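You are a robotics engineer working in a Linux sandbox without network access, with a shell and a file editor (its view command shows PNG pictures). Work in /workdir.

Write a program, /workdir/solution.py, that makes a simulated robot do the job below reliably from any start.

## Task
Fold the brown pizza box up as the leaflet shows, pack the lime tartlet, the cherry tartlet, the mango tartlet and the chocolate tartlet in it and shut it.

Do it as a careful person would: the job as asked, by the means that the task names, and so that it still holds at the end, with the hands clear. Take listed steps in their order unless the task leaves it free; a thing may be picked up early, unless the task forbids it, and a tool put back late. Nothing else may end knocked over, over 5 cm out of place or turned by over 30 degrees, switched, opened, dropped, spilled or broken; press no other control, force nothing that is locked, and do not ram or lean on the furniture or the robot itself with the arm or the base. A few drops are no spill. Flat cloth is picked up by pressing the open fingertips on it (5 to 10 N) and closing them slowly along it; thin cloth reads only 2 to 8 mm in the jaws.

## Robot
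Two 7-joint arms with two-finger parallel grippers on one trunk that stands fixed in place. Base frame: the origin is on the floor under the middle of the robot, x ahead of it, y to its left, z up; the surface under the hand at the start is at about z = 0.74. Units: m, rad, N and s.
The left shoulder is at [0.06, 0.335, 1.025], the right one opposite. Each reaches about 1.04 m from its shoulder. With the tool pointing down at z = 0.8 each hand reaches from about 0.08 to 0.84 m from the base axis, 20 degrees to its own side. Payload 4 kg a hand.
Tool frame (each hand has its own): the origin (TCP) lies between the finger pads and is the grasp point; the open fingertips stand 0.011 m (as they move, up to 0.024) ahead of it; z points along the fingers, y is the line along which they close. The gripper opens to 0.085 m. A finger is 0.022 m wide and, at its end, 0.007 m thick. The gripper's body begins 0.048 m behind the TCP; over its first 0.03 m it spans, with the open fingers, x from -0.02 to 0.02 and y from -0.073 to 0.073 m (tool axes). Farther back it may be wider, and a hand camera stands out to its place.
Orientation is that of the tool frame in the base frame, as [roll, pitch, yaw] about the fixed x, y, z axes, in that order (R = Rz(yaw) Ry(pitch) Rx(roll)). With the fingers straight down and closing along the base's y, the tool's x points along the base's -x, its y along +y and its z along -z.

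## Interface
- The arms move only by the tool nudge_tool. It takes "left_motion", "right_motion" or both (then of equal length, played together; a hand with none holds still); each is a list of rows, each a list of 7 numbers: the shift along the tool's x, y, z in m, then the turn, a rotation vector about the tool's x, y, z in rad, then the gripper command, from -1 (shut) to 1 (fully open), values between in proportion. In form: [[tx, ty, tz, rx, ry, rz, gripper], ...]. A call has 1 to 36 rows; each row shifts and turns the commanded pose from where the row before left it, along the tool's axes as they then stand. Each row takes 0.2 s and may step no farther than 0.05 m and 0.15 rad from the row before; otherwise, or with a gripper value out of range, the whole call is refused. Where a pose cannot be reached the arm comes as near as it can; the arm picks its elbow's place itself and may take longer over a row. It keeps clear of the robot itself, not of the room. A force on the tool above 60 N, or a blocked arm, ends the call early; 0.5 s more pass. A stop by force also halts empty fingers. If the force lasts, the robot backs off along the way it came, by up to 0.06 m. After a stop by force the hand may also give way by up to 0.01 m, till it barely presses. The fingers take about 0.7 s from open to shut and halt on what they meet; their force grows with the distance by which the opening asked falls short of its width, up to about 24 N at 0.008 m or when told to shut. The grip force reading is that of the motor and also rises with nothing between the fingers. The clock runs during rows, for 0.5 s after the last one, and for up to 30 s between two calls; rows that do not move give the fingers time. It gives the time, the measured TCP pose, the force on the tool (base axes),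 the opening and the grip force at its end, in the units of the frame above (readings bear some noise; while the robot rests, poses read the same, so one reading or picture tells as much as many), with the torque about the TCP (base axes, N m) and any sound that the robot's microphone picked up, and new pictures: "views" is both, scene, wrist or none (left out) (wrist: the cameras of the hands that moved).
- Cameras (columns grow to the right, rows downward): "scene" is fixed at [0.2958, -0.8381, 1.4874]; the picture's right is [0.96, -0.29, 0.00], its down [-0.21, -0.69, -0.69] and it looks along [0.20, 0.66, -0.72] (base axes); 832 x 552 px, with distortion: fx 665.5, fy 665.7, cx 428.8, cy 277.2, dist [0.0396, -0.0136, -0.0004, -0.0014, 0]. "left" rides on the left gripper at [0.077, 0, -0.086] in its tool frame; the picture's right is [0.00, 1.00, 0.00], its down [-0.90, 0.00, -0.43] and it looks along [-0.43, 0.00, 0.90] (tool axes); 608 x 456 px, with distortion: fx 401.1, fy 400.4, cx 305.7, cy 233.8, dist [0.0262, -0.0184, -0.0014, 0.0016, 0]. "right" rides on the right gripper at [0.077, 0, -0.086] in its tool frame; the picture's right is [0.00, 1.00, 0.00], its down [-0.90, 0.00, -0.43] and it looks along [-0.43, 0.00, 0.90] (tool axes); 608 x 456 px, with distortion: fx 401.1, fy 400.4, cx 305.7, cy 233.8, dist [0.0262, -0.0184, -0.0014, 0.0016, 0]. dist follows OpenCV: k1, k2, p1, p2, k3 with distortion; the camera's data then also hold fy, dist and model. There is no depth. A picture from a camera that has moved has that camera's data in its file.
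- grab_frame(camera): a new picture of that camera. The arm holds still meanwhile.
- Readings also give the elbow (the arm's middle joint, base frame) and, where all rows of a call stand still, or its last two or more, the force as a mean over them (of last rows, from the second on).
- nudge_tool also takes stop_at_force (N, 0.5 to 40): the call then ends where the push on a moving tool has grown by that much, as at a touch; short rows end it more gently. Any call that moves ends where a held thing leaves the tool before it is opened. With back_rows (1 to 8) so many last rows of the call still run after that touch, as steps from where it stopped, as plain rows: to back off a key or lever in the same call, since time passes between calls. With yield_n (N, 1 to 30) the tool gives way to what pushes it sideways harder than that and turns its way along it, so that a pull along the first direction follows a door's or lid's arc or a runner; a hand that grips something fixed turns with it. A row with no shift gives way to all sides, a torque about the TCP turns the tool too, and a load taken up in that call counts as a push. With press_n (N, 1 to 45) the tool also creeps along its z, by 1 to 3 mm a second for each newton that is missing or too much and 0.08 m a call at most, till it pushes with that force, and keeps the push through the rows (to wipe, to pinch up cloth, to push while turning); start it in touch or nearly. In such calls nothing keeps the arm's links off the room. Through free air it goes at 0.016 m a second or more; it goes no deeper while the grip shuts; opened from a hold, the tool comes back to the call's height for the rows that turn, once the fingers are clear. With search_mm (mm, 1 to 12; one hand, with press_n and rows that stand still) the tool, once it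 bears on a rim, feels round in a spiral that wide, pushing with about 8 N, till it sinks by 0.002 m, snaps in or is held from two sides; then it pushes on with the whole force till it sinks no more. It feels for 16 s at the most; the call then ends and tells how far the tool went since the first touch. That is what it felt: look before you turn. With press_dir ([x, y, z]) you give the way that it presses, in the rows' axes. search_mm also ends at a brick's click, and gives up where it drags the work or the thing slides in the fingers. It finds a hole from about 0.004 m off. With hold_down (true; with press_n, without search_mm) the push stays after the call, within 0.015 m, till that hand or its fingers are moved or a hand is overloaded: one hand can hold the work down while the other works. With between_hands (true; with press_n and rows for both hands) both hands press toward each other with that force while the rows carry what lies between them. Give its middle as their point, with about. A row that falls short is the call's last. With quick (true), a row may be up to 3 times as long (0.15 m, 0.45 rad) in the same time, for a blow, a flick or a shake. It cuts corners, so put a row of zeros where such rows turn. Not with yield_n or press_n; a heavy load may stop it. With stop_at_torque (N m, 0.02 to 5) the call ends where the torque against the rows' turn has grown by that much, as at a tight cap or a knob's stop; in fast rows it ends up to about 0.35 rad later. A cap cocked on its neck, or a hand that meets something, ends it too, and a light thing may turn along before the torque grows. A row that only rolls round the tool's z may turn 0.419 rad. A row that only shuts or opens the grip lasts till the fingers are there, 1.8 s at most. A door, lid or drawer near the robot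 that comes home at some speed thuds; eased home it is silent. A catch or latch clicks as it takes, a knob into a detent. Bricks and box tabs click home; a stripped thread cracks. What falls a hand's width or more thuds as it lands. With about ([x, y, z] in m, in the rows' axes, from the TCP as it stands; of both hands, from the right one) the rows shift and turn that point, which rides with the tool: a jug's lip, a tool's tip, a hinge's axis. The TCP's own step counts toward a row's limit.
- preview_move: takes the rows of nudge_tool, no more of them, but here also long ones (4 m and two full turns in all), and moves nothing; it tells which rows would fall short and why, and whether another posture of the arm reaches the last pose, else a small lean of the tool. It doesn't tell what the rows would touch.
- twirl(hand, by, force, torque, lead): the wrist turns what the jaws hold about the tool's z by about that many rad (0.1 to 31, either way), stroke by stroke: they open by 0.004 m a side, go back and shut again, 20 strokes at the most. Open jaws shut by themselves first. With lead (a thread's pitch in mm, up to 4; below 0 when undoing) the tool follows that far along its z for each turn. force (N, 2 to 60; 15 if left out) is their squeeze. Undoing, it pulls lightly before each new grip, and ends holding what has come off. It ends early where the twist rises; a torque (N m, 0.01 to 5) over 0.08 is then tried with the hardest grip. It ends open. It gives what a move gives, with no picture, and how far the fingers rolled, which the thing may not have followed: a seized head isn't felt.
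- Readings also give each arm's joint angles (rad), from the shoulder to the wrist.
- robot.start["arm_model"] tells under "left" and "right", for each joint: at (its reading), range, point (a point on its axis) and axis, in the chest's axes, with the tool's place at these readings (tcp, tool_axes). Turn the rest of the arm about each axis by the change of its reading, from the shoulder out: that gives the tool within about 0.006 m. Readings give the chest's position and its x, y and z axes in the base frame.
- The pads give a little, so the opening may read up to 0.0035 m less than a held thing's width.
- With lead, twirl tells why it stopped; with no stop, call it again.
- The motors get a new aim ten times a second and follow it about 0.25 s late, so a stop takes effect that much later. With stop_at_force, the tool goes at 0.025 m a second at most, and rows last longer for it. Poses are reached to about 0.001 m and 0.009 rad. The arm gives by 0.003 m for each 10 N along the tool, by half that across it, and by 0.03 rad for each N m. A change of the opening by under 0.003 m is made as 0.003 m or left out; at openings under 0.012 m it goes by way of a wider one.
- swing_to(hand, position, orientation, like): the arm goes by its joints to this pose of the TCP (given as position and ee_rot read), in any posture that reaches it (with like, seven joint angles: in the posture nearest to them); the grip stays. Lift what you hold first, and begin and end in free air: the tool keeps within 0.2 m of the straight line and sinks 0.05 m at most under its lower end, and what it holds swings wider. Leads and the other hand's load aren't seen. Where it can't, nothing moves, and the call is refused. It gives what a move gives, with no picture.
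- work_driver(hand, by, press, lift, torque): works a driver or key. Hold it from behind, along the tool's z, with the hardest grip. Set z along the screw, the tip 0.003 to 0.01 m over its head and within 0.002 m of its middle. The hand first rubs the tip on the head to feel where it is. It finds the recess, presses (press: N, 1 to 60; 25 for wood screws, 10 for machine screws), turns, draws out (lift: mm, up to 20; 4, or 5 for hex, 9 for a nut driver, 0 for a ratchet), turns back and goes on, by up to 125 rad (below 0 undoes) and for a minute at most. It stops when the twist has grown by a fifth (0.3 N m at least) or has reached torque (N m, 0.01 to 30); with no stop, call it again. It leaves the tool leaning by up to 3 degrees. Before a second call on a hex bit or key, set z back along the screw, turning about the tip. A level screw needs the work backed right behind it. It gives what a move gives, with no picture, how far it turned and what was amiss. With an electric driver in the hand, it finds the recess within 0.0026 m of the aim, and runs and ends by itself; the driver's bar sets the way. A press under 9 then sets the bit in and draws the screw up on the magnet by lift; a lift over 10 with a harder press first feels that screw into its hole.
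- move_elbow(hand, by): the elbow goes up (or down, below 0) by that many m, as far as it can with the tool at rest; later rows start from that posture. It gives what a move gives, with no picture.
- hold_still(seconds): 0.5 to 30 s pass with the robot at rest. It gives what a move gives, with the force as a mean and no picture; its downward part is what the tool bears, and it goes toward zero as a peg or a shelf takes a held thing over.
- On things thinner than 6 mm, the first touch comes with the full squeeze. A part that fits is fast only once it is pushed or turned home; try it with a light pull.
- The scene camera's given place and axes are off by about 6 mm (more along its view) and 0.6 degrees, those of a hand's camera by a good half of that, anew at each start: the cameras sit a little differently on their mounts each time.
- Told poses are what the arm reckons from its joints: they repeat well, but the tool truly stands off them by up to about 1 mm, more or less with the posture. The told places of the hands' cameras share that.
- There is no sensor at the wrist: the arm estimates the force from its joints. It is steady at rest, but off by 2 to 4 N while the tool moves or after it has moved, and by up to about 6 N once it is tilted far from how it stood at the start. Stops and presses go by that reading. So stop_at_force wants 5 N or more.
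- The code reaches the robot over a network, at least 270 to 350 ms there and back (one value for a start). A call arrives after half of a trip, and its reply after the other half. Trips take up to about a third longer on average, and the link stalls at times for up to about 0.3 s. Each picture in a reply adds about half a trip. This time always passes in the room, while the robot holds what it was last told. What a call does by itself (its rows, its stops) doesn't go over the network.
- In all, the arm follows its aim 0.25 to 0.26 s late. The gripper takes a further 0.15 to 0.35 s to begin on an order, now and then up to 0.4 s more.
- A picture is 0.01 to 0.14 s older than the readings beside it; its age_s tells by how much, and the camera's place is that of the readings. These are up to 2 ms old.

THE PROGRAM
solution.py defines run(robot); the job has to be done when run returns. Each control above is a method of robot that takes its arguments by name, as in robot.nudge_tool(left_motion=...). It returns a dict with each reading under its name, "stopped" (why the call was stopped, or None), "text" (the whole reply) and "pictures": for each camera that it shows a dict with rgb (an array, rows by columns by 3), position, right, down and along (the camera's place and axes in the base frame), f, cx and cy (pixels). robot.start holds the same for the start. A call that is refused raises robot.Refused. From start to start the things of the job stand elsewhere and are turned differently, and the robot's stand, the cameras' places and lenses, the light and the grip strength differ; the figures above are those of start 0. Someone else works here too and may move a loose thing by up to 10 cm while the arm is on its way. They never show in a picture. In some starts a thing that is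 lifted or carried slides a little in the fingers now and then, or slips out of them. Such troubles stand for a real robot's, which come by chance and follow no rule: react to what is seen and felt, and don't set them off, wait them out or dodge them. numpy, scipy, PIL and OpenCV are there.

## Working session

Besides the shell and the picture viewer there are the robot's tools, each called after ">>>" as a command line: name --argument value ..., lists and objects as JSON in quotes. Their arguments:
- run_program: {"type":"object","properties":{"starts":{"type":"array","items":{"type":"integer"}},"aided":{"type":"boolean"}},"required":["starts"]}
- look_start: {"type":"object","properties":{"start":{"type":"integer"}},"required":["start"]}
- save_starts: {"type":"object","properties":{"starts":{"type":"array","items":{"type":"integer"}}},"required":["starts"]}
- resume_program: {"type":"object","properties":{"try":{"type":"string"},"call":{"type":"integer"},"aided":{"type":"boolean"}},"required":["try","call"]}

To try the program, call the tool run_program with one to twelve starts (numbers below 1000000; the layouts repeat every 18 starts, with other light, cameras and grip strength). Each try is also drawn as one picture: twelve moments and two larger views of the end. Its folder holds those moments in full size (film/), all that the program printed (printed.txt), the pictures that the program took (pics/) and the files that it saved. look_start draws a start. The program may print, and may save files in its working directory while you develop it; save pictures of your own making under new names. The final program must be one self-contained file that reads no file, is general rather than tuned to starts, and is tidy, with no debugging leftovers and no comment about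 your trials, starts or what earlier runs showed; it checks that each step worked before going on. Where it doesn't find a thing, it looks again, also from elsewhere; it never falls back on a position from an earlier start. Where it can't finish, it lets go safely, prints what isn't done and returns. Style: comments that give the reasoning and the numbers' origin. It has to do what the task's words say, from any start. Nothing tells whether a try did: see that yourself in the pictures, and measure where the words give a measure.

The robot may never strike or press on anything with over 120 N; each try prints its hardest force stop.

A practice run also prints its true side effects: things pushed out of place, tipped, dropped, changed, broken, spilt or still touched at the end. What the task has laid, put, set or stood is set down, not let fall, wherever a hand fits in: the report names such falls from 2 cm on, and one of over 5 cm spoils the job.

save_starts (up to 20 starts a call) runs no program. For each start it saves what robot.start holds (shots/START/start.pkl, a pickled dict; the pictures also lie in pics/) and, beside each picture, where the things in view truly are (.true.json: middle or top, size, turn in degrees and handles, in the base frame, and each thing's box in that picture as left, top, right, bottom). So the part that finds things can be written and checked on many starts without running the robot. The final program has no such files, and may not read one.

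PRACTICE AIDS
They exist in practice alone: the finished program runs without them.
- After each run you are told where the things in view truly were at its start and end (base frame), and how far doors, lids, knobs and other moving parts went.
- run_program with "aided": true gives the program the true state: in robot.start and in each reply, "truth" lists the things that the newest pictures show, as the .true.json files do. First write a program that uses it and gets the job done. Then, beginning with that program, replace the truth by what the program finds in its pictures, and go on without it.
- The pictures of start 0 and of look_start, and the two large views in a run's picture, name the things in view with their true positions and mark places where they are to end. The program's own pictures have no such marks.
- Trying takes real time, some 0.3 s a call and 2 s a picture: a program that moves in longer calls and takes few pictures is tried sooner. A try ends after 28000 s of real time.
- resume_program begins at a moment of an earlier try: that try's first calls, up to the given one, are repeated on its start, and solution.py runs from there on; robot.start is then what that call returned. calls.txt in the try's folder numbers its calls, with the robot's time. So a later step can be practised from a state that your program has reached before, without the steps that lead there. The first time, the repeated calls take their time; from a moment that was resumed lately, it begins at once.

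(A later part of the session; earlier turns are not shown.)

```bash
cd /workdir; sed -n 360,701p src/p6.py; cat src/tail.py
```

```text
        """Lifts a panel that lies flat on the table, where no finger gets under it.

        The peg presses against the card's edge and takes it up by friction, first a little and then far
        enough for the crease to keep 12 degrees. Each touch also measures where the edge is.
        """
        arms, out = self.arms, fold.out

        def lifting(angle):
            return (-squeeze * np.interp(angle, [15, 35], [1, 0.8]) * fold.radial(angle)
                    + fold.lift * min(1, 0.13 + 0.095 * angle) * fold.normal(angle))

        for rise in rises:
            # A light push on the table keeps the tip as low as it can be.
            arms.move({hand: [fold.way(0, -4 * Z, 2, off=3), Way(rows=2), fold.way(0, -4 * Z),
                              Way(push=-squeeze * out - 3 * Z, rows=3), Way(rows=2)]})
            miss = (arms.tip(hand) - fold.way(0).tip) @ out
            if abs(miss) > 6 or arms.force(hand) @ out > -0.35 * squeeze:
                raise Trouble('the edge is not where it was seen')
            arms.frame = arms.frame.shifted(miss * out)
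            angles = fold.angle_at(np.r_[0, 0, np.arange(1, min(rise, 6)), np.arange(6, rise, 2), rise])
            arms.move({hand: [fold.way(0, -squeeze * out - 3 * Z, 2)] + [fold.way(a, lifting(a)) for a in angles]})
            if arms.force(hand) @ out > -0.3 * squeeze:
                raise Trouble('the finger slipped off the edge')
            # Card that snaps back loses its set, so it is eased down.
            back = np.linspace(1, 0.35, 5)[1:] * angles[-1]
            arms.move({hand: [fold.way(a, -0.7 * squeeze * fold.radial(a)) for a in back] + [fold.way(back[-1], None, 3, off=4)]})

    def push_up(self, hand, fold, start, top, lean, ears=0.0):
        """Folds a panel that stands `start` degrees off the table on to `top`; returns the force's course."""
        # The tip starts on the table, in case the panel has sprung back farther than expected.
        depth = min(fold.length * sind(start), 12)

        def push(angle):
            lift = fold.lift * min(1, 0.2 + (angle - start) / 25)
            if angle < 40:      # the edge is still carried by friction
                inward = min(2 + 1.85 * fold.lift, 1.1 * fold.lift / sind(angle))
                return -inward * fold.out + Z * (lift - inward * sind(angle)) / cosd(angle)
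            if angle < 90:
                return -fold.out * lift / sind(angle)
            return (lift + ears * max(0, angle - 131)) * fold.normal(angle)

        angles = [*np.arange(start, 45, 3), *np.arange(max(start, 48), top, 6), top, top, top]
        self.arms.move({hand: [fold.way(start, -3 * Z, 2, depth, off=4), Way(rows=2), fold.way(start, push(start) - 3 * Z, 3, depth)]
                        + [fold.way(a, push(a), 1, np.interp(a, [12, 50, 70], [depth, 12, 9]), np.interp(a, [50, top], [0, lean]))
                           for a in angles]})
        return push

    def start_fold(self, name, fold, pusher, holder, hold, squeeze=21, rise=25):
        """Holds the box and gets the peg under a panel's edge; returns the angle from which to push on."""
        arms, start = self.arms, self.box.folds[name]
        self.make_room([self.box.frame], 0)
        outside = fold.way(0, off=7) if start < 11 else fold.way(start, off=10)
        self.approach({holder: hold[0], pusher: [Way(vec(*outside.tip[:2], 100), -Z, fold.camera, 0), Way(outside.tip + 8 * Z)]})
        if start >= 11:
            arms.move({holder: hold[1]})
            return start
        arms.move({holder: hold[1], pusher: [fold.way(0, -4 * Z, 3, off=5)]})
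        self.bite(pusher, fold, squeeze, (3, rise))
        return 12 if fold.length < 50 else 5

    def crease(self, name, fold, pusher, holder, hold, top, least, ears=0.0):
        """Folds a panel past its place, to `top`, so that it springs back to at least `least`."""
        if self.box.folds[name] >= least:
            return
        arms, lean, top = self.arms, 12, min(top + self.extra[name], 165)
        start = self.start_fold(name, fold, pusher, holder, hold, rise=25 if fold.length > 40 else 20)
        aim = top - 3
        push = self.push_up(pusher, fold, start, aim, lean, ears)
        for _ in range(3):
            short = top - fold.angle_under(arms.tip(pusher), lean)
            if short < 1:
                break
            aim += short
            arms.move({pusher: [fold.way(aim, push(top), 2, 9, lean), Way(rows=2)]})
        arms.wait(8)
        arms.move({pusher: [fold.way(a, fold.lift * fold.normal(a) * max(0, (a / top - KEPT) / (1 - KEPT)), 1, 9,
                                     np.interp(a, [50, top], [0, lean])) for a in np.arange(top, KEPT * top - 15, -8)]})
        self.leave()
        self.look([name], [{name: KEPT * top}])
        if self.box.folds[name] < least:
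            if self.box.folds[name] > least - 20:
                self.extra[name] += (least + 3 - self.box.folds[name]) / KEPT
            raise Trouble('the %s stands at %.0f degrees' % (name, self.box.folds[name]))

    def crease_across(self, name, across, y, half_width, length, **angles):
        """A side or a wing. The arm on that end of the box reaches farther, so it takes the far place of the two.

        The other hand holds the card down in line with the push and leans out of the pusher's way.
        """
        own, other = (self.rear, self.front) if y > 100 else (self.front, self.rear)
        pusher, holder = (own, other) if across > 0 else (other, own)
        hold = holding((-40 * across, y), (-0.42 if across > 0 else 0.15) * X, vec(8 * across, 0, -36))
        self.crease(name, Fold((across * half_width, y), across * X, length, -X, 6), pusher, holder, hold, **angles)

    def fold_side(self, across):
        # Sides that lean out leave the front wall without a stop; past 92 degrees their ears catch on the floor.
        self.crease_across(SIDES[across] + ' side', across, 0, 91.4, 43.3, top=145, least=82, ears=0.6)

    def fold_wing(self, across):
        # Wings that lean in a little find their own way inside the walls as the lid comes down.
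        self.crease_across(SIDES[across] + ' wing', across, 243, 87, 35.5, top=156, least=89)

    def fold_flap(self):
        # Left short of square, the flap later presses against the front wall, and that keeps the lid shut.
        self.crease('flap', Fold((0, 322.7), Y, 35, -Y, 6), self.rear, self.front,
                    holding((0, 175), -0.4 * Y, vec(0, 8, -36)), top=112, least=56)

    def fold_ears(self, end):
        arms, top = self.arms, 146
        pusher, holder = (self.front, self.rear) if end < 0 else (self.rear, self.front)
        names = {across: '%s %s ear' % (word, 'front' if end < 0 else 'back') for across, word in SIDES.items()}
        hold = holding((0, -125 * end), -0.3 * end * Y, -15 * Z)
        self.approach({holder: hold[0] + hold[1], pusher: [Way(vec(0, 130 * end, 100), -Z, -X, 0)]})
        for across in [across for across, name in names.items() if self.box.folds[name] < 60]:
            start = around_ear(across, end, -42)
            arms.move({pusher: [Way(start.tip + 70 * Z), start]
                       + [around_ear(across, end, a) for a in [*range(-30, top, 10), top]]})
            arms.wait(4)
            # On the way back the peg must not slide outward along the ear: that would drag the side open.
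            back = [around_ear(across, end, a) for a in range(top - 10, 104, -10)]
            clear = back[-1].tip + 27 * end * Y
            arms.move({pusher: back + [Way(clear, rows=4), Way(clear + 70 * Z)]})
        self.leave()
        self.look([*names.values(), 'near side', 'far side'], [dict.fromkeys(names.values(), 83)])
        if min(self.box.folds[name] for name in names.values()) < 60:
            raise Trouble('an ear still stands out')

    def fold_front(self):
        """Raises the front wall and, without letting go, rolls the inner wall over the ears until its tabs click."""
        arms, pusher, holder = self.arms, self.front, self.rear
        fold, hold = Fold((0, -96.6), -Y, 91.4, Y, 3), holding((0, 80), 0.6 * Y, vec(0, -4, -36))

        def roll(holder_push, *ways):
            arms.move({pusher: list(ways), holder: [Way(push=vec(0, *holder_push), rows=sum(way.rows for way in ways))]})

        if self.box.folds['front'] > 80 and self.box.folds['inner'] > 80:
            return
        if self.box.folds['inner'] < 25:
            self.push_up(pusher, fold, self.start_fold('front', fold, pusher, holder, hold, squeeze=13, rise=44), 97, 0)
            roll((-3, -38), *[over_front(a, 36) for a in (30, 40, 50, 60, 70)])
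            roll((0, -38), over_front(80, 35), over_front(90, 33), over_front(100, 33))
        else:
            # A wall that has sprung back is curled already: push it upright and ride over its top.
            self.approach({holder: hold[0] + hold[1], pusher: [Way(vec(0, -165, 100), -Z, Y, 0), Way(vec(0, -165, 32))]})
            roll((-3, -38), Way(vec(0, -109, 36), push=4 * Y, rows=8), Way(vec(0, -107, 47), push=vec(0, 5, -2), rows=4),
                 Way(vec(0, -98, 49), push=vec(0, 5, -9), rows=4), Way(vec(0, -70, 45), push=vec(0, 3, -8), rows=5))
        roll((0, -38), over_front(110, 33), over_front(120, 34), over_front(130, 35))
        # The holder bears down harder as the tabs scrape over the floor, which takes up to 27 N.
        roll((5, -46), over_front(140, 36), over_front(148, 37), over_front(155, 38))
        roll((12, -50), over_front(160, 38, (-14, -1)), over_front(165, 38, (-22, 0), 3))
        roll((18, -50), over_front(170, 38, (-27, 1), 3), over_front(175, 38, (-30, 2), 3), over_front(180, 38, (-30, 0), 4))
        # Now the inner wall lies against the ears, which tells where the box is more exactly than the cameras.
        wall = arms.tip(pusher)[1] - 11
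        if wall < -100 or arms.force(pusher)[1] > -12:
            raise Trouble('the front wall has slipped from under the finger')
        felt = arms.frame.to_room((0, wall + 89.8, 0))
        # Turned to a flat side, the fingers widen above the wall and press its top, which drives the tabs home.
        roll((7, -40), at_foot(wall, 0, 12, (-14, 2), 4), *[at_foot(wall, turn, 12, (-14, 0)) for turn in range(15, 91, 15)])
        roll((6, -36), at_foot(wall, 90, 6, (-13, -12), 4), at_foot(wall, 90, 5, (-13, -36), 8), Way(rows=2))
        roll((0, -30), at_foot(wall + 1, 90, 8, (0, 0), 5), at_foot(wall + 15, 90, 12, (0, 0)), at_foot(wall + 25, 90, 70, (0, 0)))
        self.leave()
        self.look(['front'], FRONT_STATES)
        if self.box.folds['front'] < 80 or self.box.folds['inner'] < 80:
            raise Trouble('the front wall did not lock')
        self.bias = np.clip(self.box.frame.from_room(felt)[1], -4, 4) * Y
        arms.frame = self.box.frame.shifted(self.bias)

    # ------------------------------------------------------------------ the lid

    def raise_lid(self):
        """Folds the back wall up; it springs back to about 45 degrees and leaves the lid standing open."""
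        arms, hand, holder, flap = self.arms, self.rear, self.front, self.box.folds['flap']
        # The holder stands well inside, or the tray would tip over its front edge, and leans away from the lid.
        hold = holding((0, -35), -0.58 * Y, -25 * Z, Y)
        toward_robot = max(0, self.box.frame.pose[0] - 530) / WRIST * X

        def by_flap(slope, radius=14, gap=0, pull=3):
            radial, (along, inward) = lid_axes(slope + flap)[0], lid_axes(slope)
            return Way(lid_point(slope / 2, slope / 2, 182.9) + radius * radial, toward_robot - radial, -X, gap,
                       pull * along + 1.2 * min(1, slope / 25) * inward)

        def under(slope, off=0):
            way = on_lid(slope / 2, slope / 2, 184.2, 48, 0)
            return Way(lid_point(slope / 2, slope / 2, 184.2) - MID * lid_axes(slope)[1] + 20 * way.along
                       - 12.5 * vec(0, -cosd(48), sind(48)) + off * Y, way.along, -X, 0)

        if self.box.slope() < 18:
            # Lifted by its flap and set back, the lid stays high enough for a finger to get under it.
            self.approach({holder: hold[0], hand: [by_flap(0, 100, 26, 0), by_flap(0, 45, 26, 0)]})
            arms.move({holder: hold[1], hand: [by_flap(0, 14, 26, 0), Way(gap=0, rows=6)]})
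            arms.move({hand: [by_flap(slope) for slope in (0, 1, *range(4, 65, 4))]})
            arms.wait(4)
            arms.move({hand: [by_flap(slope, pull=0) for slope in range(60, 23, -4)] + [Way(gap=26, rows=5), by_flap(24, 55, 26, 0)]})
        else:
            self.approach({holder: hold[0] + hold[1], hand: [Way(vec(0, 380, self.headroom() + 20), -Z, -X, 0)]})
        start = under(16, 45)
        # The back wall's crease is the stiffer one, so it only folds if the finger pushes close to it.
        arms.move({hand: [Way(start.tip + 70 * Z, start.along, -X, 0), start] + [under(slope) for slope in range(16, 41, 6)]
                   + [on_lid(*at) for at in ((23, 25, 162, 50), (28, 32, 160, 58), (30, 32, 160, 65), (31, 32, 110, 65),
                                             (33, 30, 60, 63), (38, 30, 45, 57))]}, step=20)
        arms.move({hand: [on_lid(back, 30, 45, np.interp(back, [40, 90], [57, 20])) for back in range(45, 91, 5)]
                   + [on_lid(90, 35, 45, 20, 6, 0.4, 3)]}, step=20)
        arms.wait(6)
        arms.move({hand: [on_lid(back, np.interp(back, [45, 90], [15, 30]), 45, np.interp(back, [52, 102], [57, 20]), 0)
                          for back in range(90, 44, -5)]}, step=20)
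        tip = arms.tip(hand)
        arms.move({hand: [Way(tip + vec(0, 100, 40)), Way(tip + vec(0, 190, 140))],
                   holder: [Way(arms.tip(holder) + 3 * Z, rows=2), Way(arms.tip(holder) + 100 * Z)]})
        self.look(['back', 'lid'], RAISED_STATES)
        if self.box.slope() < 45:
            raise Trouble('the back wall is not up')

    def shut(self):
        """One hand brings the lid over; the other backs the box, and is then a shoehorn for the flap."""
        arms, hand, other = self.arms, self.rear, self.front
        if self.box.slope() >= SHUT:
            return
        start = on_lid(44, 16, 45, 57, 0)
        # The tartlets fill the floor, so the box isn't held down but backed by its front wall.
        self.approach({other: [at_front(-112, 90, 45), at_front(-112, 36, 45), at_front(-97.9, 36, 45, Y, 4)],
                       hand: [Way(vec(0, 360, 260), -Z - 0.5 * Y, -X, 0), Way(start.tip + vec(0, 170, 90), start.along)]})
        arms.move({hand: [Way(start.tip + vec(0, 100, 40)), start]
                   + [on_lid(back, np.interp(back, [50, 90], [19, 30]), 45, np.interp(back, [50, 90], [57, 20]))
                      for back in range(50, 91, 5)]}, step=20)
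        # Sliding forward on the lid keeps the back wall upright and gains the leverage for the flap.
        arms.move({hand: [on_lid(90, lid, np.interp(lid, [39, 69], [45, 80]), np.interp(lid, [39, 69], [20, 40]), None, 0.3)
                          for lid in (*range(33, 70, 3), 71)]})
        # The flap's edge now hangs 25 mm above the wall and 12 mm outside it. The peg folds it in and stands on the
        # wall with its side 4 mm inside, so that the edge can only slide down into the box.
        arms.move({other: [at_front(-104, 38, 45, rows=2), at_front(-114, 56, 8), at_front(-85, 48, 8, 4 * Y, 10),
                           at_front(-85, 46, 8, vec(0, 4, -8), 4)]})
        down = [on_lid(90, lid, 80, 40, force, 0.2, 2) for lid, force in ((73, 6), (76, 9), (79, 10), (82, 10), (85, 8))]
        arms.move({hand: down + [Way(rows=2)]})
        if arms.tip(hand)[2] > down[-1].tip[2] + 5:
            raise Trouble('the flap does not go in')
        # The lid is pressed home at its front edge, where the peg's height tells its slope exactly.
        arms.move({other: [at_front(-88, 50, 8, rows=3), at_front(-96, 62, 15), at_front(-90, 90, 25), at_front(-55, 90, 25),
                           at_front(-55, 72, 25), at_front(-55, 54, 25, -2 * Z, 8), Way(rows=2)]})
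        arms.move({hand: [Way(arms.tip(hand) + vec(0, 20, 30), rows=4), Way(vec(0, 180, 130))]})
        arms.wait(4)        # for the creases to set
        arms.move({other: [at_front(-55, 62, 25, rows=5), at_front(-70, 130, 25)]})
        arms.wait(3)        # for a lid that doesn't hold to show it
        self.look(['lid'], SHUT_STATES)
        if self.box.slope() < SHUT:
            raise Trouble('the lid does not stay shut')

    # ------------------------------------------------------------------ packing

    def packed(self, name):
        """Whether a tartlet has been set on the box's floor, clear of the wings and the flap."""
        return name not in self.fallen and np.abs(self.box.frame.from_room(self.tartlets[name]) - 2 * Y)[:2].max() < 49

    def pack_one(self, name):
        """Takes a tartlet to a free slot: low beside the box, and then just high enough over a wall."""
        behind = self.box.frame.from_room(self.tartlets[name])[1] > 100
        hand = self.rear if behind else self.front
        # Beside the lid the hand has to lean by 15 degrees to keep its body clear of it.
        grasp = along, camera = self.pick(name, hand, 15 if behind else 0)
        beside = -Z * cosd(15) - camera * sind(15) if behind else along
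        self.fallen.discard(name)
        frame = self.box.frame
        x, y, _ = start = frame.from_room(self.tartlets[name])
        others = [frame.from_room(place) for other, place in self.tartlets.items() if other != name]
        inside = max(abs(x), abs(y)) < 90

        def merit(slot):
            """Room comes first. Then the slot on the tartlet's own side, so that it passes over no other."""
            room = min(66, *(np.linalg.norm(slot - place) for place in others))
            return room - (np.linalg.norm(slot - start) / 50 if inside else (slot[1] > 0) != behind)

        slot = max(SLOTS, key=merit)
        # From behind the lid the way leads round its near side, from elsewhere over the front wall.
        if inside:
            route = [start]
        elif behind:
            route = [vec(x, max(y, 300), 0), vec(-128, 300, 0)] if x > -128 else [start]
            route.append(vec(-128, slot[1], 0))
        else:
            route = [vec(x, min(y, -143), 0), vec(slot[0], -143, 0)]
        route, slot = [frame.to_room(place) for place in route], frame.to_room(slot)
        low = self.carry_height(name, [self.tartlets[name]] + route) * Z
        high = (38 if inside else 52) * Z       # the tartlets are 30 mm high and the walls 45
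        self.carry(name, hand, grasp, [(route[0] + low, along), *[(place + low, beside) for place in route[1:]],
                                       *[(route[-1] + high, beside)] * 2,
                                       (slot * vec(1, 1, 0) + high, along), (slot, along)])

    def pack(self):
        for name in FILLINGS:
            if not self.packed(name):
                self.pack_one(name)
        self.sighted.clear()
        self.look()
        if len(self.sighted) < len(FILLINGS):
            self.look_out(set(FILLINGS) - self.sighted)
        if not all(map(self.packed, FILLINGS)):
            raise Trouble('a tartlet is not in the box')

    # ------------------------------------------------------------------ the whole

    def steps(self):
        """Each step's name, its work, and what to measure after a failed try (as `look` takes it)."""
        return [('find the things', self.survey, ()),
                ('slide the blank into reach', self.place_blank, ()),
                ('fold the near side', lambda: self.fold_side(-1), (['near side'],)),
                ('fold the far side', lambda: self.fold_side(1), (['far side'],)),
                ('fold the front ears', lambda: self.fold_ears(-1), (['near front ear', 'far front ear'],)),
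                ('fold the back ears', lambda: self.fold_ears(1), (['near back ear', 'far back ear'],)),
                ('lock the front wall', self.fold_front, (['front'], FRONT_STATES)),
                ('crease the near wing', lambda: self.fold_wing(-1), (['near wing'],)),
                ('crease the far wing', lambda: self.fold_wing(1), (['far wing'],)),
                ('crease the flap', self.fold_flap, (['flap'],)),
                ("slide the box back from the table's edge", self.leave_edge, ()),
                ('raise the back wall', self.raise_lid, (['back', 'lid'], RAISED_STATES)),
                ('pack the tartlets', self.pack, ()),
                ('shut the lid', self.shut, (['lid'], SHUT_STATES))]

    def attempt(self, work, review, tries):
        """Does a step; after a failure the hands draw back, the box is looked at, and the step begins again."""
        for count in range(tries):
            try:
                if count:
                    self.arms.withdraw(130)
                    if self.table:
                        self.look(*review)
                work()
                return True
            except Trouble as trouble:
                print('  trouble:', trouble)
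        return False


def run(robot):
    job = Job(robot)
    steps = job.steps()
    for index, (_, work, review) in enumerate(steps):
        # Any of the four tartlets may be moved or slip, so packing gets more tries.
        if not job.attempt(work, review, 8 if work == job.pack else 4):
            with suppress(Trouble):
                job.arms.withdraw(150)
            print('Not done: ' + '; '.join(step[0] for step in steps[index:]) + '.')
            return
    print('Done: the box is folded, packed and shut.')

# ======== DEV TAIL ========
import pickle,base64,builtins,sys
np.set_printoptions(precision=1,suppress=True,linewidth=200)
RESUME=None; STOP=None
LOG=open('log.txt','w'); CALLS=[0]; TR={}
def log(*a):
    builtins.print(f'[{CALLS[0]}]',*a,file=LOG,flush=True)
def print(*a): log(*a); builtins.print(f'[{CALLS[0]}]',*a)
def truth(res):
    t=res.get('truth') or []
    if isinstance(t,dict): t=t.get('things',t)
    return {x['name'].replace('brown pizza box','').strip() or 'box':x for x in t}
class Spy:
    def __init__(s,r): s.r=r; s.start=r.start; s.Refused=r.Refused; s.job=None
    def __getattr__(s,n):
        def call(**k):
            CALLS[0]+=1; res=getattr(s.r,n)(**k)
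            if res.get('pictures') and res.get('truth'): TR.clear(); TR.update(truth(res))
            if n=='grab_frame': return res
            a=s.job.arms; old=a.reply; a.reply=res; f=sys._getframe(3); f=f.f_back if f.f_code.co_name=="move" else f; f=f.f_back if f.f_code.co_name in("travel","roll") else f; nm=f.f_code.co_name+'<'+f.f_back.f_code.co_name
            o=' '.join(f"{h[0]}{a.tip(h)} F{a.force(h)}"+(f" g{a.opening(h):.1f}/{res[h+'_grip_force']}" if a.opening(h)>1 else '') for h in HANDS); a.reply=old
            x=[l[:260] for l in res['text'].splitlines() if any(w in l for w in('out of reach','heard','itself','stopped'))]
            log(f"{res['time_s']:.0f}s {nm}:{f.f_lineno}",o,*x)
            return res
        return call
def tname(n,hand):
    n={'front':'front wall','top':'wall top','inner':'inner wall','back':'back wall','flap':'lid flap'}.get(n,n).replace(' wing',' lid wing')
    return n.replace('near','left' if hand>0 else 'right').replace('far','right' if hand>0 else 'left')
def report(job,names):
    b=job.box; o=f'box{b.frame.pose}'
    if 'box' in TR: o+=f" err{b.frame.pose[:2]-in_mm(TR['box']['centre'])[:2]} yaw{(TR['box']['yaw']+90)%180-90}"
    for n in names: o+=f" {n}={b.folds[n]:.1f}/{TR.get(tname(n,b.frame.hand),{}).get('now')}"
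    return o
_refine=refine
def refine(p,b,names=(),calibrate=False):
    r=_refine(p,b,names,calibrate); log(f'  refine {r[1]:.2f}',r[0].frame.pose,{n:round(r[0].folds[n],1) for n in names}); return r
_look=Job.look
def look(self,creases=(),*g):
    try: _look(self,creases,*g)
    finally: log('  LOOK',report(self,creases),f'bias{self.bias[1]:.1f} |',' '.join(f"{''.join(w[0] for w in n.split())}={v['now']}" for n,v in sorted(TR.items()) if abs(v.get('now',0))>2))
Job.look=look
def peek(job,tag,cam='scene'):
    res=job.arms.robot.grab_frame(camera=cam) if cam else None
    log('  PEEK',tag,' '.join(f"{''.join(w[0] for w in n.split())}={v['now']}" for n,v in sorted(TR.items()) if abs(v.get('now',0))>2), in_mm(TR['box']['centre'])[:2]-job.box.frame.pose[:2] if 'box' in TR else '')
EXP=None
def run(robot):
    spy=Spy(robot)
    if RESUME:
        first,CALLS[0],d,ad=pickle.loads(base64.b64decode(RESUME[min(RESUME,key=lambda t:abs(t-robot.start['time_s']))])); spy.start=dict(robot.start,arm_model=ad['model'])
        job=Job(spy); job.arms.__dict__.update(ad); d=dict(d); box=d.pop('box'); tab=d.pop('table'); job.__dict__.update(d)
        job.box=Box(Frame(*box[0],box[1]),box[2]); job.arms.frame=job.box.frame; job.table=Table.__new__(Table); job.table.edge,job.table.leaflet=tab[0],tab[1].astype(float); job.table.top=np.unpackbits(tab[2])[:GRID[...,0].size].reshape(GRID.shape[:2])>0
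    else: job=Job(spy); first=0
    spy.job=job; steps=job.steps()
    if EXP and not EXP(job,first): return
    for i,(name,work,creases) in list(enumerate(steps))[first:STOP]:
        if job.table:
            d={k:v for k,v in job.__dict__.items() if k!='arms'}; d['box']=(job.box.frame.pose,job.box.frame.hand,job.box.folds); d['table']=(job.table.edge,job.table.leaflet[::7].astype(np.int16),np.packbits(job.table.top))
            pickle.dump((i,CALLS[0],d,{k:v for k,v in job.arms.__dict__.items() if k not in('robot','reply','frame')}),open(f'state{i}.pkl','wb'))
        log('STEP',i,name)
        ok=job.attempt(work,creases,TRIES if work!=job.pack else 2*TRIES)
        if job.box: log('END',i,f"{job.arms.reply['time_s']:.0f}s",report(job,creases[0] if creases else []))
        if i==12 and ok: print('packed',*[f'{n}{job.box.frame.from_room(p)[:2]}' for n,p in job.tartlets.items()])
        if i==0 and ok: log('TABLE',job.table.edge,job.tartlets,job.mounts)
        if not ok: print('FAILED',i,name); break
    else: print('finished')
TRIES=4
def trace(*fns):
    _move=Arms.move
    def move(self,paths,step=30,**o):
        f=sys._getframe(1); n=max(map(len,paths.values()))
        if f.f_code.co_name not in fns or o: return _move(self,paths,step,**o)
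        if len(paths)>1: _move(self,paths,step); peek(self.robot.job,f'L{f.f_lineno}'); return
        (h,w),=paths.items(); k=2 if n<14 else 3
        if n>16: k=9
        for i in range(0,n,k): _move(self,{h:w[i:i+k]},step); peek(self.robot.job,f'L{f.f_lineno}.{i}')
    Arms.move=move
```

```bash
cd /workdir; grep -n "STEP 12" runs/072_start27/log.txt; grep -n "TABLE" -A3 runs/072_start27/log.txt | cut -c1-400; awk '/STEP 12/{f=1} f' runs/072_start27/log.txt | cut -c1-260 | head -70; ls runs/072_start27 runs/072_start27/film; ls runs/072_start27/pics | tail -50 | tr '\n' ' '
```

```text
194:[142] STEP 12 pack the tartlets
9:[4] TABLE 419.0 {'lime': array([535.6, 479. ,   0. ]), 'mango': array([738.2, 469.3,   0. ]), 'cherry': array([ 663.8, -295.8,    0. ]), 'chocolate': array([ 745.8, -198.2,    0. ])} {'left': array([-5.1, -2.4,  1.6,  6.4,  0.7, -3.1]), 'right': array([ 1.7,  2. ,  6.3, -0.8,  6.3, -4.2])}
10-[4] STEP 1 slide the blank into reach
11-[5] 23s slide_box<place_blank:986 l[669.4 246.7  99.9] F[ 0.7  0.3 -0.8] r[ 510.2 -116.2  101. ] F[-1.1  0.3 -1.3]
12-[6] 31s slide_box<place_blank:987 l[644.4  78.7   0.2] F[-0.8 -5.9 -3.9] r[ 430.4 -225.4    0.3] F[-1.  -2.7 -7.6]
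[142] STEP 12 pack the tartlets
[143] 549s pick<pack_one:830 l[579.2 132.7 319.3] F[0.5 0.4 0. ] r[ 430.8 -430.5  261.4] F[-0.9 -0.3 -0.2]
[144] 554s shoot<pick:712 l[537.4 478.6  66.7] F[0.5 0.8 0.6] g85.1/0.1 r[ 431.1 -430.2  261.2] F[-1.2  0.1 -0.7]
[145] 556s pick<pack_one:846 l[538.4 478.6  54.6] F[-0.5  1.  -1.1] g70.4/0.0 r[ 431.  -430.2  261.2] F[-1.1  0.1 -0.8]
[146] 558s pick<pack_one:847 l[539.  478.3   6.7] F[ 0.6  0.3 -0.5] g70.4/0.1 r[ 431.1 -430.2  261.2] F[-1.2  0.  -0.8]
[147] 562s pick<pack_one:852 l[539.2 478.5   6.8] F[1.  0.5 0. ] g51.5/2.2 r[ 431.1 -430.2  261.2] F[-1.1  0.1 -0.6]
[148] 564s pick<pack_one:853 l[539.2 478.4   6.7] F[ 1.1  0.4 -0.1] g51.5/2.9 r[ 431.1 -430.2  261.2] F[-1.   0.1 -0.7]
[149] 572s carry<pack_one:875 l[597.2 -34.8  57.6] F[1.3 0.2 1.2] g51.5/3.4 r[ 431.1 -430.3  261.2] F[-1.3 -0.6 -1.7]
[150] 573s carry<pack_one:875 l[619.9 -35.5  56.9] F[1.2 0.1 0.9] g51.5/2.8 r[ 431.1 -430.2  261.1] F[-1.3 -0.7 -1.6]
[151] 575s carry<pack_one:882 l[620.7 -35.1   9. ] F[ 0.2  0.3 -0.6] g51.5/2.9 r[ 431.  -430.2  261.2] F[-1.3 -0.7 -1.7]
[152] 577s let_go<carry:902 l[620.3 -34.8   8.1] F[1.2 1.  0.5] g63.2/0.0 r[ 431.  -430.2  261.2] F[-1.3 -0.8 -1.9]
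[153] 579s let_go<carry:903 l[620.9 -33.9  72.1] F[0.6 1.3 1.4] g63.2/0.0 r[ 431.  -430.2  261.2] F[-1.1 -0.7 -1.7]
[154] 583s pick<pack_one:830 l[428.4 430.4 259.3] F[-0.5  0.8  0.1] g63.2/0.0 r[ 431.1 -430.   261.1] F[-0.7 -0.3 -0.4]
[155] 587s shoot<pick:712 l[428.7 430.  259.1] F[ 0.   0.4 -0.1] g63.2/0.1 r[ 662.8 -296.4   64.1] F[-0.5  0.3 -0.4] g85.1/0.1
[156] 589s pick<pack_one:846 l[428.8 430.  259.1] F[-0.1  0.3 -0.3] g63.2/0.1 r[ 663.8 -297.1   51.8] F[ 0.1  0.6 -1.7] g70.4/0.1
[157] 592s pick<pack_one:847 l[428.7 430.  259.1] F[ 0.   0.4 -0.2] g63.2/0.0 r[ 663.7 -297.3    3.2] F[-0.2  0.1 -3.2] g70.4/0.0
[158] 595s pick<pack_one:852 l[428.7 430.  259.1] F[-0.1  0.3 -0.2] g63.2/0.0 r[ 663.5 -297.     3.5] F[ 0.6  0.4 -0.8] g51.5/2.6
[159] 597s pick<pack_one:853 l[428.8 430.  259.1] F[-0.2  0.4 -0.2] g63.2/0.0 r[ 663.6 -297.     3.6] F[ 0.6  0.3 -0.9] g51.5/2.4
[160] 601s carry<pack_one:875 l[428.8 430.  259.1] F[ 0.2  0.3 -0.2] g63.2/0.0 r[ 615.7 -109.5   55.6] F[-1.   1.2 -0.4] g51.5/2.7
[161] 604s carry<pack_one:882 l[428.7 430.  259.1] F[ 0.3  0.4 -0.4] g63.2/0.0 r[ 615.2 -109.7    7.1] F[ 0.6  0.4 -4.1] g51.5/3.0
[162] 606s let_go<carry:902 l[428.7 430.  259.1] F[ 0.3  0.3 -0.4] g63.2/0.1 r[ 615.3 -110.     5.8] F[-1.   0.5 -2.1] g63.2/0.0
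[163] 608s let_go<carry:903 l[428.7 430.  259.1] F[ 0.3  0.3 -0.4] g63.2/0.0 r[ 615.1 -110.2   70. ] F[-0.7 -0.2 -0.6] g63.2/0.2
[164] 612s pick<pack_one:830 l[428.8 429.9 259. ] F[ 0.1 -0.5 -0.1] g63.2/0.0 r[ 429.7 -429.4  259.7] F[-0.3  0.4 -1.8] g63.2/0.1
[165] 615s shoot<pick:712 l[740.4 471.5  66.6] F[ 0.7 -0.8 -1.7] g85.1/0.1 r[ 430.1 -429.2  259.7] F[-0.7 -0.2 -0.9] g63.2/0.0
[166] 617s pick<pack_one:846 l[744.  468.4  54.9] F[ 1.7 -1.7 -2.3] g70.4/0.0 r[ 430.  -429.2  259.7] F[-0.7 -0.3 -0.9] g63.2/0.0
[167] 620s pick<pack_one:847 l[743.6 469.    6.4] F[ 1.2 -1.2 -1.9] g70.4/0.0 r[ 430.1 -429.2  259.7] F[-0.6 -0.2 -0.9] g63.2/0.0
[168] 623s pick<pack_one:852 l[744.  468.7   6.2] F[ 1.5 -1.4  1.3] g51.5/2.7 r[ 430.1 -429.2  259.7] F[-0.6 -0.4 -0.8] g63.2/0.0
[169] 625s pick<pack_one:853 l[744.1 468.7   6.3] F[ 1.4 -1.4  1.3] g51.5/1.9 r[ 430.1 -429.2  259.7] F[-0.6 -0.2 -0.9] g63.2/0.1
[170] 633s carry<pack_one:875 l[479.6 -36.7  57.9] F[2.6 1.  0.5] g51.5/2.3 r[ 430.  -429.2  259.7] F[-0.6 -0.4 -0.4] g63.2/0.1
[171] 634s carry<pack_one:875 l[548.6 -36.7  57.7] F[ 1.7 -0.6  0.9] g51.5/2.3 r[ 430.1 -429.2  259.8] F[-0.6 -0.5 -0.3] g63.2/0.0
[172] 637s carry<pack_one:882 l[548.5 -36.6   8.5] F[ 1.  -0.2  0.4] g51.5/2.7 r[ 430.  -429.2  259.7] F[-0.5 -0.5 -0.4] g63.2/0.0
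[173] 639s let_go<carry:902 l[548.2 -36.5   7.8] F[ 1.  -0.5  0.2] g63.2/0.0 r[ 430.  -429.2  259.7] F[-0.5 -0.5 -0.3] g63.2/0.0
[174] 641s let_go<carry:903 l[549.4 -37.7  71.9] F[-0.1 -0.7  1.7] g63.2/0.1 r[ 430.1 -429.2  259.7] F[-0.6 -0.6 -0.5] g63.2/0.0
[175] 645s pick<pack_one:830 l[428.9 428.3 259.7] F[1.6 0.7 0.1] g63.2/0.1 r[ 430.  -429.3  259.7] F[-0.3  0.1 -1.3] g63.2/0.1
[176] 650s shoot<pick:712 l[429.5 427.7 259.7] F[1.8 0.2 0.6] g63.2/0.1 r[ 746.2 -199.9   64.8] F[-0.4  0.6 -0.7] g85.1/0.0
[177] 652s pick<pack_one:846 l[429.5 427.7 259.7] F[1.8 0.1 0.7] g63.2/0.0 r[ 747.2 -199.3   52.2] F[-0.5  0.9 -1.3] g70.1/0.1
[178] 654s pick<pack_one:847 l[429.5 427.7 259.8] F[ 1.4 -0.1  0.7] g63.2/0.1 r[ 747.5 -199.4   43.1] F[-1.1  1.  -0.5] g70.1/0.0 stopped in row 1 (right hand): the force on the tool changed by as much as was asked; the commanded pose now lies on the row's lin
[178]   trouble: a move ended early (stopped in row 1 (right hand): the force on the tool changed by as much as was asked; the commanded pose now lies on the row's line, as far along as the tool got)
[179] 656s withdraw<attempt:245 l[429.4 427.7 259.8] F[ 1.4 -0.1  0.8] g63.2/0.1 r[ 740.2 -199.3  130.7] F[ 0.2  1.2 -0.4] g70.1/0.0
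[180] 660s shoot<shoot_box:712 l[579.2 130.9 319.8] F[ 0.4 -0.2  1.6] r[ 579.1 -205.   240.2] F[0.4 0.7 0.9]
[180]   refine 0.39 [733.7 -64.6  -1. ] {}
[181] 663s shoot<shoot_box:712 l[621.3 175.9 319.7] F[3.3 1.5 0.2] r[ 704.  -193.7  240. ] F[1.7 0.1 0.2]
[181]   refine 0.39 [735.6 -62.   -0.5] {}
[181]   LOOK box[733.7 -64.6  -1. ] bias0.2 | 
[181]   trouble: the box does not look as it should
[182] 665s withdraw<attempt:245 l[621.3 175.9 319.7] F[3.3 1.4 0.2] r[ 704.2 -194.1  240. ] F[ 1.2 -0.2  0. ]
[183] 667s shoot<shoot_box:712 l[621.6 174.9 319.9] F[ 2.8  1.1 -0.4] r[ 704.1 -193.8  240.2] F[-0.5  1.   1.3]
[183]   refine 0.41 [735.7 -61.8  -0.5] {}
[184] 669s shoot<shoot_box:712 l[622.1 177.5 320. ] F[ 1.6  2.6 -0.5] r[ 704.3 -190.7  240.2] F[0.2 1.1 1.2]
[184]   refine 0.39 [735.8 -61.6  -0.5] {}
[184]   LOOK box[735.7 -61.8  -0.5] bias0.2 | 
[184]   trouble: the box does not look as it should
[185] 672s withdraw<attempt:245 l[622.1 177.4 320. ] F[ 1.6  2.6 -0.5] r[ 704.2 -190.8  240.1] F[0.3 1.2 1.5]
[186] 673s shoot<shoot_box:712 l[622.1 177.4 320. ] F[1.9 2.6 0.5] r[ 704.3 -191.7  239.7] F[0.3 0.  0.6]
[186]   refine 0.40 [735.6 -61.6  -0.5] {}
[187] 676s shoot<shoot_box:712 l[622.1 177.3 320. ] F[1.3 2.8 0.2] r[ 704.4 -190.9  240.6] F[0.9 1.8 1.2]
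[187]   refine 0.38 [735.6 -61.5  -0.5] {}
[187]   LOOK box[735.6 -61.6  -0.5] bias0.2 | 
[187]   trouble: the box does not look as it should
[188] 679s withdraw<attempt:245 l[622.1 177.4 320. ] F[1.4 2.8 0.2] r[ 704.4 -191.   240.5] F[0.9 1.8 1. ]
[189] 680s shoot<shoot_box:712 l[622.1 177.5 320. ] F[ 1.5  2.4 -0.1] r[ 704.3 -190.9  239.3] F[-0.4  0.3  0.8]
[189]   refine 0.40 [735.6 -61.5  -0.6] {}
[190] 683s shoot<shoot_box:712 l[621.9 178.2 320.2] F[0.7 1.8 0.1] r[ 704.  -190.7  240. ] F[0.3 1.1 1.1]
[190]   refine 0.39 [735.4 -61.8  -0.6] {}
[190]   LOOK box[735.6 -61.5  -0.6] bias0.2 | 
[190]   trouble: the box does not look as it should
[191] 686s withdraw<attempt:245 l[621.9 178.2 320.1] F[0.8 1.8 0. ] r[ 704.  -190.7  240. ] F[0.4 1.1 1.4]
[192] 687s shoot<shoot_box:712 l[622.4 177.3 319.9] F[0.9 0.7 0.3] r[ 703.7 -190.8  240.2] F[0.3 0.4 0.8]
[192]   refine 0.40 [735.4 -61.5  -0.6] {}
[193] 690s shoot<shoot_box:712 l[621.9 178.5 319.8] F[0.7 1.1 0.6] r[ 704.2 -191.2  239.8] F[0.1 1.  0.6]
runs/072_start27:
calls.txt
film
film.png
log.txt
pics
printed.txt
solution.py
state1.pkl
state10.pkl
state11.pkl
state12.pkl
state2.pkl
state3.pkl
state4.pkl
state5.pkl
state6.pkl
state7.pkl
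state8.pkl
state9.pkl

runs/072_start27/film:
00_0s.png
01_31s.png
02_64s.png
03_99s.png
04_127s.png
05_162s.png
06_222s.png
07_282s.png
08_358s.png
09_458s.png
10_575s.png
11_704s.png
224_right.json 224_right.png 226_left.json 226_left.png 226_right.json 226_right.png 227_left.json 227_left.png 227_right.json 227_right.png 229_left.json 229_left.png 229_right.json 229_right.png 231_left.json 231_left.png 231_right.json 231_right.png 233_left.json 233_left.png 233_right.json 233_right.png 234_left.json 234_left.png 234_right.json 234_right.png 236_left.json 236_left.png 236_right.json 236_right.png 237_left.json 237_left.png 237_right.json 237_right.png 239_left.json 239_left.png 239_right.json 239_right.png 240_left.json 240_left.png 240_right.json 240_right.png 242_left.json 242_left.png 242_right.json 242_right.png 243_left.json 243_left.png 243_right.json 243_right.png 
```

```bash
cd /workdir; cut -c1-330 runs/072_start28/log.txt | head -70; ls runs/072_start28/pics | tr '\n' ' '
```

```text
[0] STEP 0 find the things
[1] 2s shoot<survey:712 l[419.6 231.  349.4] F[-3.  -1.4 -0.7] r[ 420.5 -229.8  349.4] F[ 0.6  0.4 -0.4]
[2] 10s shoot<shoot_box:712 l[520.9 207.  229.2] F[-0.8 -0.7 -1.2] r[633.8 -96.3 229.4] F[ 1.6 -0.3  0.5]
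[2]   refine 0.60 [611.5 -34.9  20.9] {}
[2]   refine 0.98 [610.2 -37.3  20.8] {}
[3] 15s shoot<look_out:712 l[599.4 330.2 349.8] F[-1.1  1.4 -0.9] r[ 600.5 -330.7  351. ] F[ 0.4 -0.5 -1.1]
[3] END 0 15s box[610.2 -37.3  20.8]
[3] TABLE 521.0 {'lime': array([638.2, 359.8,   0. ]), 'cherry': array([ 550.2, -292.7,    0. ]), 'chocolate': array([ 654. , -351.4,    0. ]), 'mango': array([816. , 282.6,   0. ])} {'left': array([-2.4, -2.1,  4. ,  2.7,  3.6,  5.1]), 'right': array([-0.1,  2.8,  3.4, -2.7, -1.5, -0.9])}
[3] STEP 1 slide the blank into reach
[4] 20s pick<make_room:830 l[430.1 430.  260.1] F[-3.3 -1.4 -0.6] r[ 600.2 -329.9  350.6] F[ 0.6 -0.7 -0.7]
[5] 24s shoot<pick:712 l[429.8 430.4 260.1] F[-1.5 -0.1  1. ] r[ 550.2 -292.9   63.6] F[ 0.1 -0.4  0.2] g85.1/0.1
[6] 26s pick<make_room:846 l[429.8 430.3 260.1] F[-1.6 -0.2  1.1] r[ 550.5 -292.5   52.1] F[-0.3 -0.9 -1. ] g70.3/0.2
[7] 29s pick<make_room:847 l[429.8 430.3 260.1] F[-1.5 -0.3  1. ] r[ 551.3 -292.2    4. ] F[ 0.6 -0.9  0. ] g70.3/0.0
[8] 33s pick<make_room:852 l[429.8 430.3 260.1] F[-1.6 -0.1  1.2] r[ 551.  -292.3    4.1] F[ 0.6 -0.8  0. ] g51.7/2.7
[9] 34s pick<make_room:853 l[429.9 430.3 260.1] F[-1.3 -0.2  1. ] r[ 550.9 -292.2    4. ] F[ 0.4 -0.8  0. ] g51.7/2.5
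[10] 37s carry<make_room:875 l[430.  430.3 260.1] F[-1.4  0.3  1. ] r[ 589.4 -437.5   13.9] F[0.6 0.4 1.6] g51.7/2.3
[11] 39s carry<make_room:882 l[429.8 430.3 260.1] F[-1.2  0.2  0.9] r[ 590.4 -437.7    4.3] F[ 0.6 -0.7 -0.9] g51.7/2.0
[12] 41s let_go<carry:902 l[429.8 430.3 260.1] F[-1.4  0.   1.1] r[ 590.4 -438.2    3.8] F[ 0.7 -1.  -0.2] g63.1/0.1
[13] 42s let_go<carry:903 l[429.8 430.2 260.1] F[-1.9 -0.7  0.5] r[ 590.7 -437.8   69.3] F[ 1.  -0.5  1.2] g63.1/0.0
[14] 46s shoot<shoot_box:712 l[516.7 207.7 230.1] F[-0.3  0.  -1.3] r[632.1 -94.6 229.8] F[ 1.  -0.4  0.8]
[14]   refine 0.95 [610.  -37.4  20.9] {}
[14]   LOOK box[610.  -37.4  20.9] bias0.0 | 
[15] 52s slide_box<place_blank:986 l[676.  154.5 100. ] F[-2.2 -0.1  0.7] r[ 569.7 -227.2   99.7] F[ 0.3 -1.2 -0.1]
[16] 60s slide_box<place_blank:987 l[747.2  79.1  27.5] F[-0.9 -1.  -0.7] r[ 525.5 -234.6   48.6] F[ 1.4 -1.5  1.2]
[17] 61s slide_box<place_blank:987 l[742.9  81.3  71.7] F[-1.  -1.1  0.5] r[ 524.6 -234.7   70.1] F[-0.7 -0.6  0.7]
[18] 65s shoot<shoot_box:712 l[626.2 187.  230.2] F[-0.8 -0.4  0.5] r[ 626.8 -136.2  230. ] F[1.3 0.3 1.1]
[18]   refine 1.00 [623.7 -73.2   1.7] {}
[18]   LOOK box[623.7 -73.2   1.7] bias0.0 | 
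[18] END 1 65s box[623.7 -73.2   1.7]
[18] STEP 2 fold the near side
[19] 69s approach<start_fold:1018 l[-152.8  114.9  118.9] F[-1.2 -0.2  0.2] r[  37.3 -115.5  119.6] F[ 1.  -0.7  0. ]
[20] 72s approach<start_fold:1019 l[-152.3    0.2    7.9] F[-0.8  0.4 -1.5] r[39.8 -0.8 12. ] F[ 1.  -0.9  0.4]
[21] 73s start_fold<crease:1088 l[-150.7    0.7   -0.1] F[-0.9 -0.7 -6.3] r[40.  -0.8  3.7] F[ -4.1   0.9 -35.7]
[22] 76s bite<start_fold:1045 l[-146.5   -0.3   -0.1] F[21.6  0.2 -5.5] r[40.2 -0.8  3.7] F[ -5.2   0.9 -35.1]
[23] 79s bite<start_fold:1052 l[-144.9   -0.4    3.2] F[20.5 -0.2  0.8] r[41.4 -0.3  3.6] F[ -6.5   0.6 -34. ]
[24] 81s bite<start_fold:1057 l[-149.3    0.3    1.5] F[-2.2  0.4  0.4] r[41.5 -0.3  3.6] F[ -5.7   1.  -35. ]
[25] 84s bite<start_fold:1045 l[-145.     0.4    0. ] F[22.4 -0.1 -6.5] r[41.5 -0.3  3.6] F[ -6.6   0.5 -34. ]
[26] 89s bite<start_fold:1052 l[-137.4    0.4   24.8] F[16.3 -0.9 -6. ] r[41.3 -0.3  3.6] F[ -7.7  -0.1 -34.2]
[27] 91s bite<start_fold:1057 l[-148.8    0.4    8.8] F[-1.7  0.2 -0.9] r[41.2 -0.3  3.6] F[ -7.3  -0.1 -34.1]
[28] 99s push_up<crease:1074 l[-76.9   0.9  20.2] F[ 8.5 -1.3 -9.5] r[41.2 -0.3  3.6] F[ -7.6  -0.1 -34. ]
[29] 100s push_up<crease:1074 l[-76.3   0.9  19.7] F[ 7.9 -0.9 -8.8] r[41.2 -0.3  3.6] F[ -7.8  -0.2 -33.9]
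[30] 102s crease<crease_across:1105 l[-75.6   0.7  18.8] F[  7.5   1.1 -10.6] r[41.2 -0.3  3.6] F[ -7.6  -0.2 -33.9]
[31] 111s crease<crease_across:1106 l[-75.1   1.   18.3] F[ 6.8  1.6 -9.8] r[41.2 -0.3  3.6] F[ -7.4  -0.1 -34. ]
[32] 114s crease<crease_across:1107 l[-115.9    0.8   33.7] F[-1.6  0.7  0.7] r[41.  -0.2  3.6] F[ -6.7   0.1 -34.5]
[33] 116s leave<crease:1029 l[-115.9  115.8  110.7] F[-1.9 -0.2 -1.6] r[  14.7 -124.2  111. ] F[ 1.8 -0.8 -0.1]
[34] 120s shoot<shoot_box:712 l[615.7 189.  230.5] F[-0.1 -0.7  0.4] r[ 625.2 -135.1  230.4] F[ 1.  -0.6  0.4]
[34]   refine 0.92 [624.1 -72.9   1.5] {'near side': np.float64(86.1)}
[34]   LOOK box[624.1 -72.9   1.5] near side=86.1/None bias0.0 | 
[34] END 2 120s box[624.1 -72.9   1.5] near side=86.1/None
[34] STEP 3 fold the far side
[35] 125s approach<start_fold:1018 l[-40.1 115.2 119.8] F[ 0.  -2.8 -1.4] r[  87.4 -127.4  119.1] F[ 0.9  0.3 -1.1]
[36] 127s approach<start_fold:1019 l[-39.5   0.4 100.1] F[-1.3 -2.5 -1.8] r[124.9 -52.3 107.2] F[ 1.7 -0.9  1. ] right hand out of reach, approached as far as the arm can: row 4 (row 4: joint 4 at its end (1 is at the shoulder); short by 0.03 m and 0.0 rad)
[36]   trouble: a move ended early (out of reach)
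[37] 130s withdraw<attempt:245 l[-51.5  -0.4 129.9] F[-1.1 -0.8 -0.5] r[ 74.7 -65.4 129.9] F[ 0.3 -1.   0.4]
[38] 134s shoot<shoot_box:712 l[618.3 189.2 229.9] F[-1.8 -0.2 -0.2] r[ 625.6 -134.8  230.1] F[-0.3 -0.9 -0.7]
[38]   refine 0.92 [624.1 -73.1   1.6] {'far side': np.float64(-0.7)}
[38]   LOOK box[624.1 -73.1   1.6] far side=-0.7/None bias0.0 | 
[39] 139s approach<start_fold:1018 l[-40.1 114.2 119.9] F[-1.7 -1.7 -1. ] r[  87.  -127.1  120.1] F[ 1.2 -1.  -0.5]
[40] 140s approach<start_fold:1019 l[-39.6  28.6 105. ] F[-2.4 -0.  -1.2] r[123.3 -54.2 108.9] F[2.1 0.1 1.2] right hand out of reach, approached as far as the arm can: row 3 (row 3: joint 4 at its end (1 is at the shoulder); short by 0.005 m and 0.0 rad)
[40]   trouble: a move ended early (out of reach)
[41] 143s withdraw<attempt:245 l[-50.4  29.6 129.9] F[-2.  -2.2  0.2] r[ 73.3 -67.3 128.6] F[ 1.7 -0.6 -1.3]
[42] 148s shoot<shoot_box:712 l[617.2 189.1 230.8] F[0.  0.3 0. ] r[ 626.1 -135.8  229.9] F[ 0.6 -0.7  1.7]
[42]   refine 0.92 [624.  -73.    1.5] {'far side': np.float64(-1.2)}
[42]   LOOK box[624.  -73.    1.5] far side=-1.2/None bias0.0 | 
[43] 152s approach<start_fold:1018 l[-40.7 115.  119.4] F[-0.6 -2.3 -0.8] r[  88.  -126.4  118.2] F[ 0.7 -1.1  0.1]
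[44] 154s approach<start_fold:1019 l[-40.7  -0.7  99.6] F[-1.4 -3.4 -1. ] r[124.6 -51.4 107. ] F[ 0.9 -0.6 -0.2] right hand out of reach, approached as far as the arm can: row 4 (row 4: joint 4 at its end (1 is at the shoulder); short by 0.03 m and 0.0 rad)
[44]   trouble: a move ended early (out of reach)
[45] 157s withdraw<attempt:245 l[-52.8   0.2 131. ] F[-1.9 -1.1 -1.1] r[ 74.  -64.8 130.8] F[ 0.8 -0.5  0.5]
[46] 162s shoot<shoot_box:712 l[617.9 189.5 231.2] F[ 0.2 -0.2 -0.8] r[ 625.7 -135.2  230.4] F[ 1.1 -1.5  0. ]
[46]   refine 0.92 [624.1 -73.1   1.5] {'far side': np.float64(-0.1)}
000_left.json 000_left.png 000_right.json 000_right.png 000_scene.json 000_scene.png 001_left.json 001_left.png 001_right.json 001_right.png 002_left.json 002_left.png 002_right.json 002_right.png 004_left.json 004_left.png 004_right.json 004_right.png 007_right.json 007_right.png 019_left.json 019_left.png 019_right.json 019_right.png 026_left.json 026_left.png 026_right.json 026_right.png 048_left.json 048_left.png 048_right.json 048_right.png 054_left.json 054_left.png 054_right.json 054_right.png 060_left.json 060_left.png 060_right.json 060_right.png 065_left.json 065_left.png 065_right.json 065_right.png 
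```

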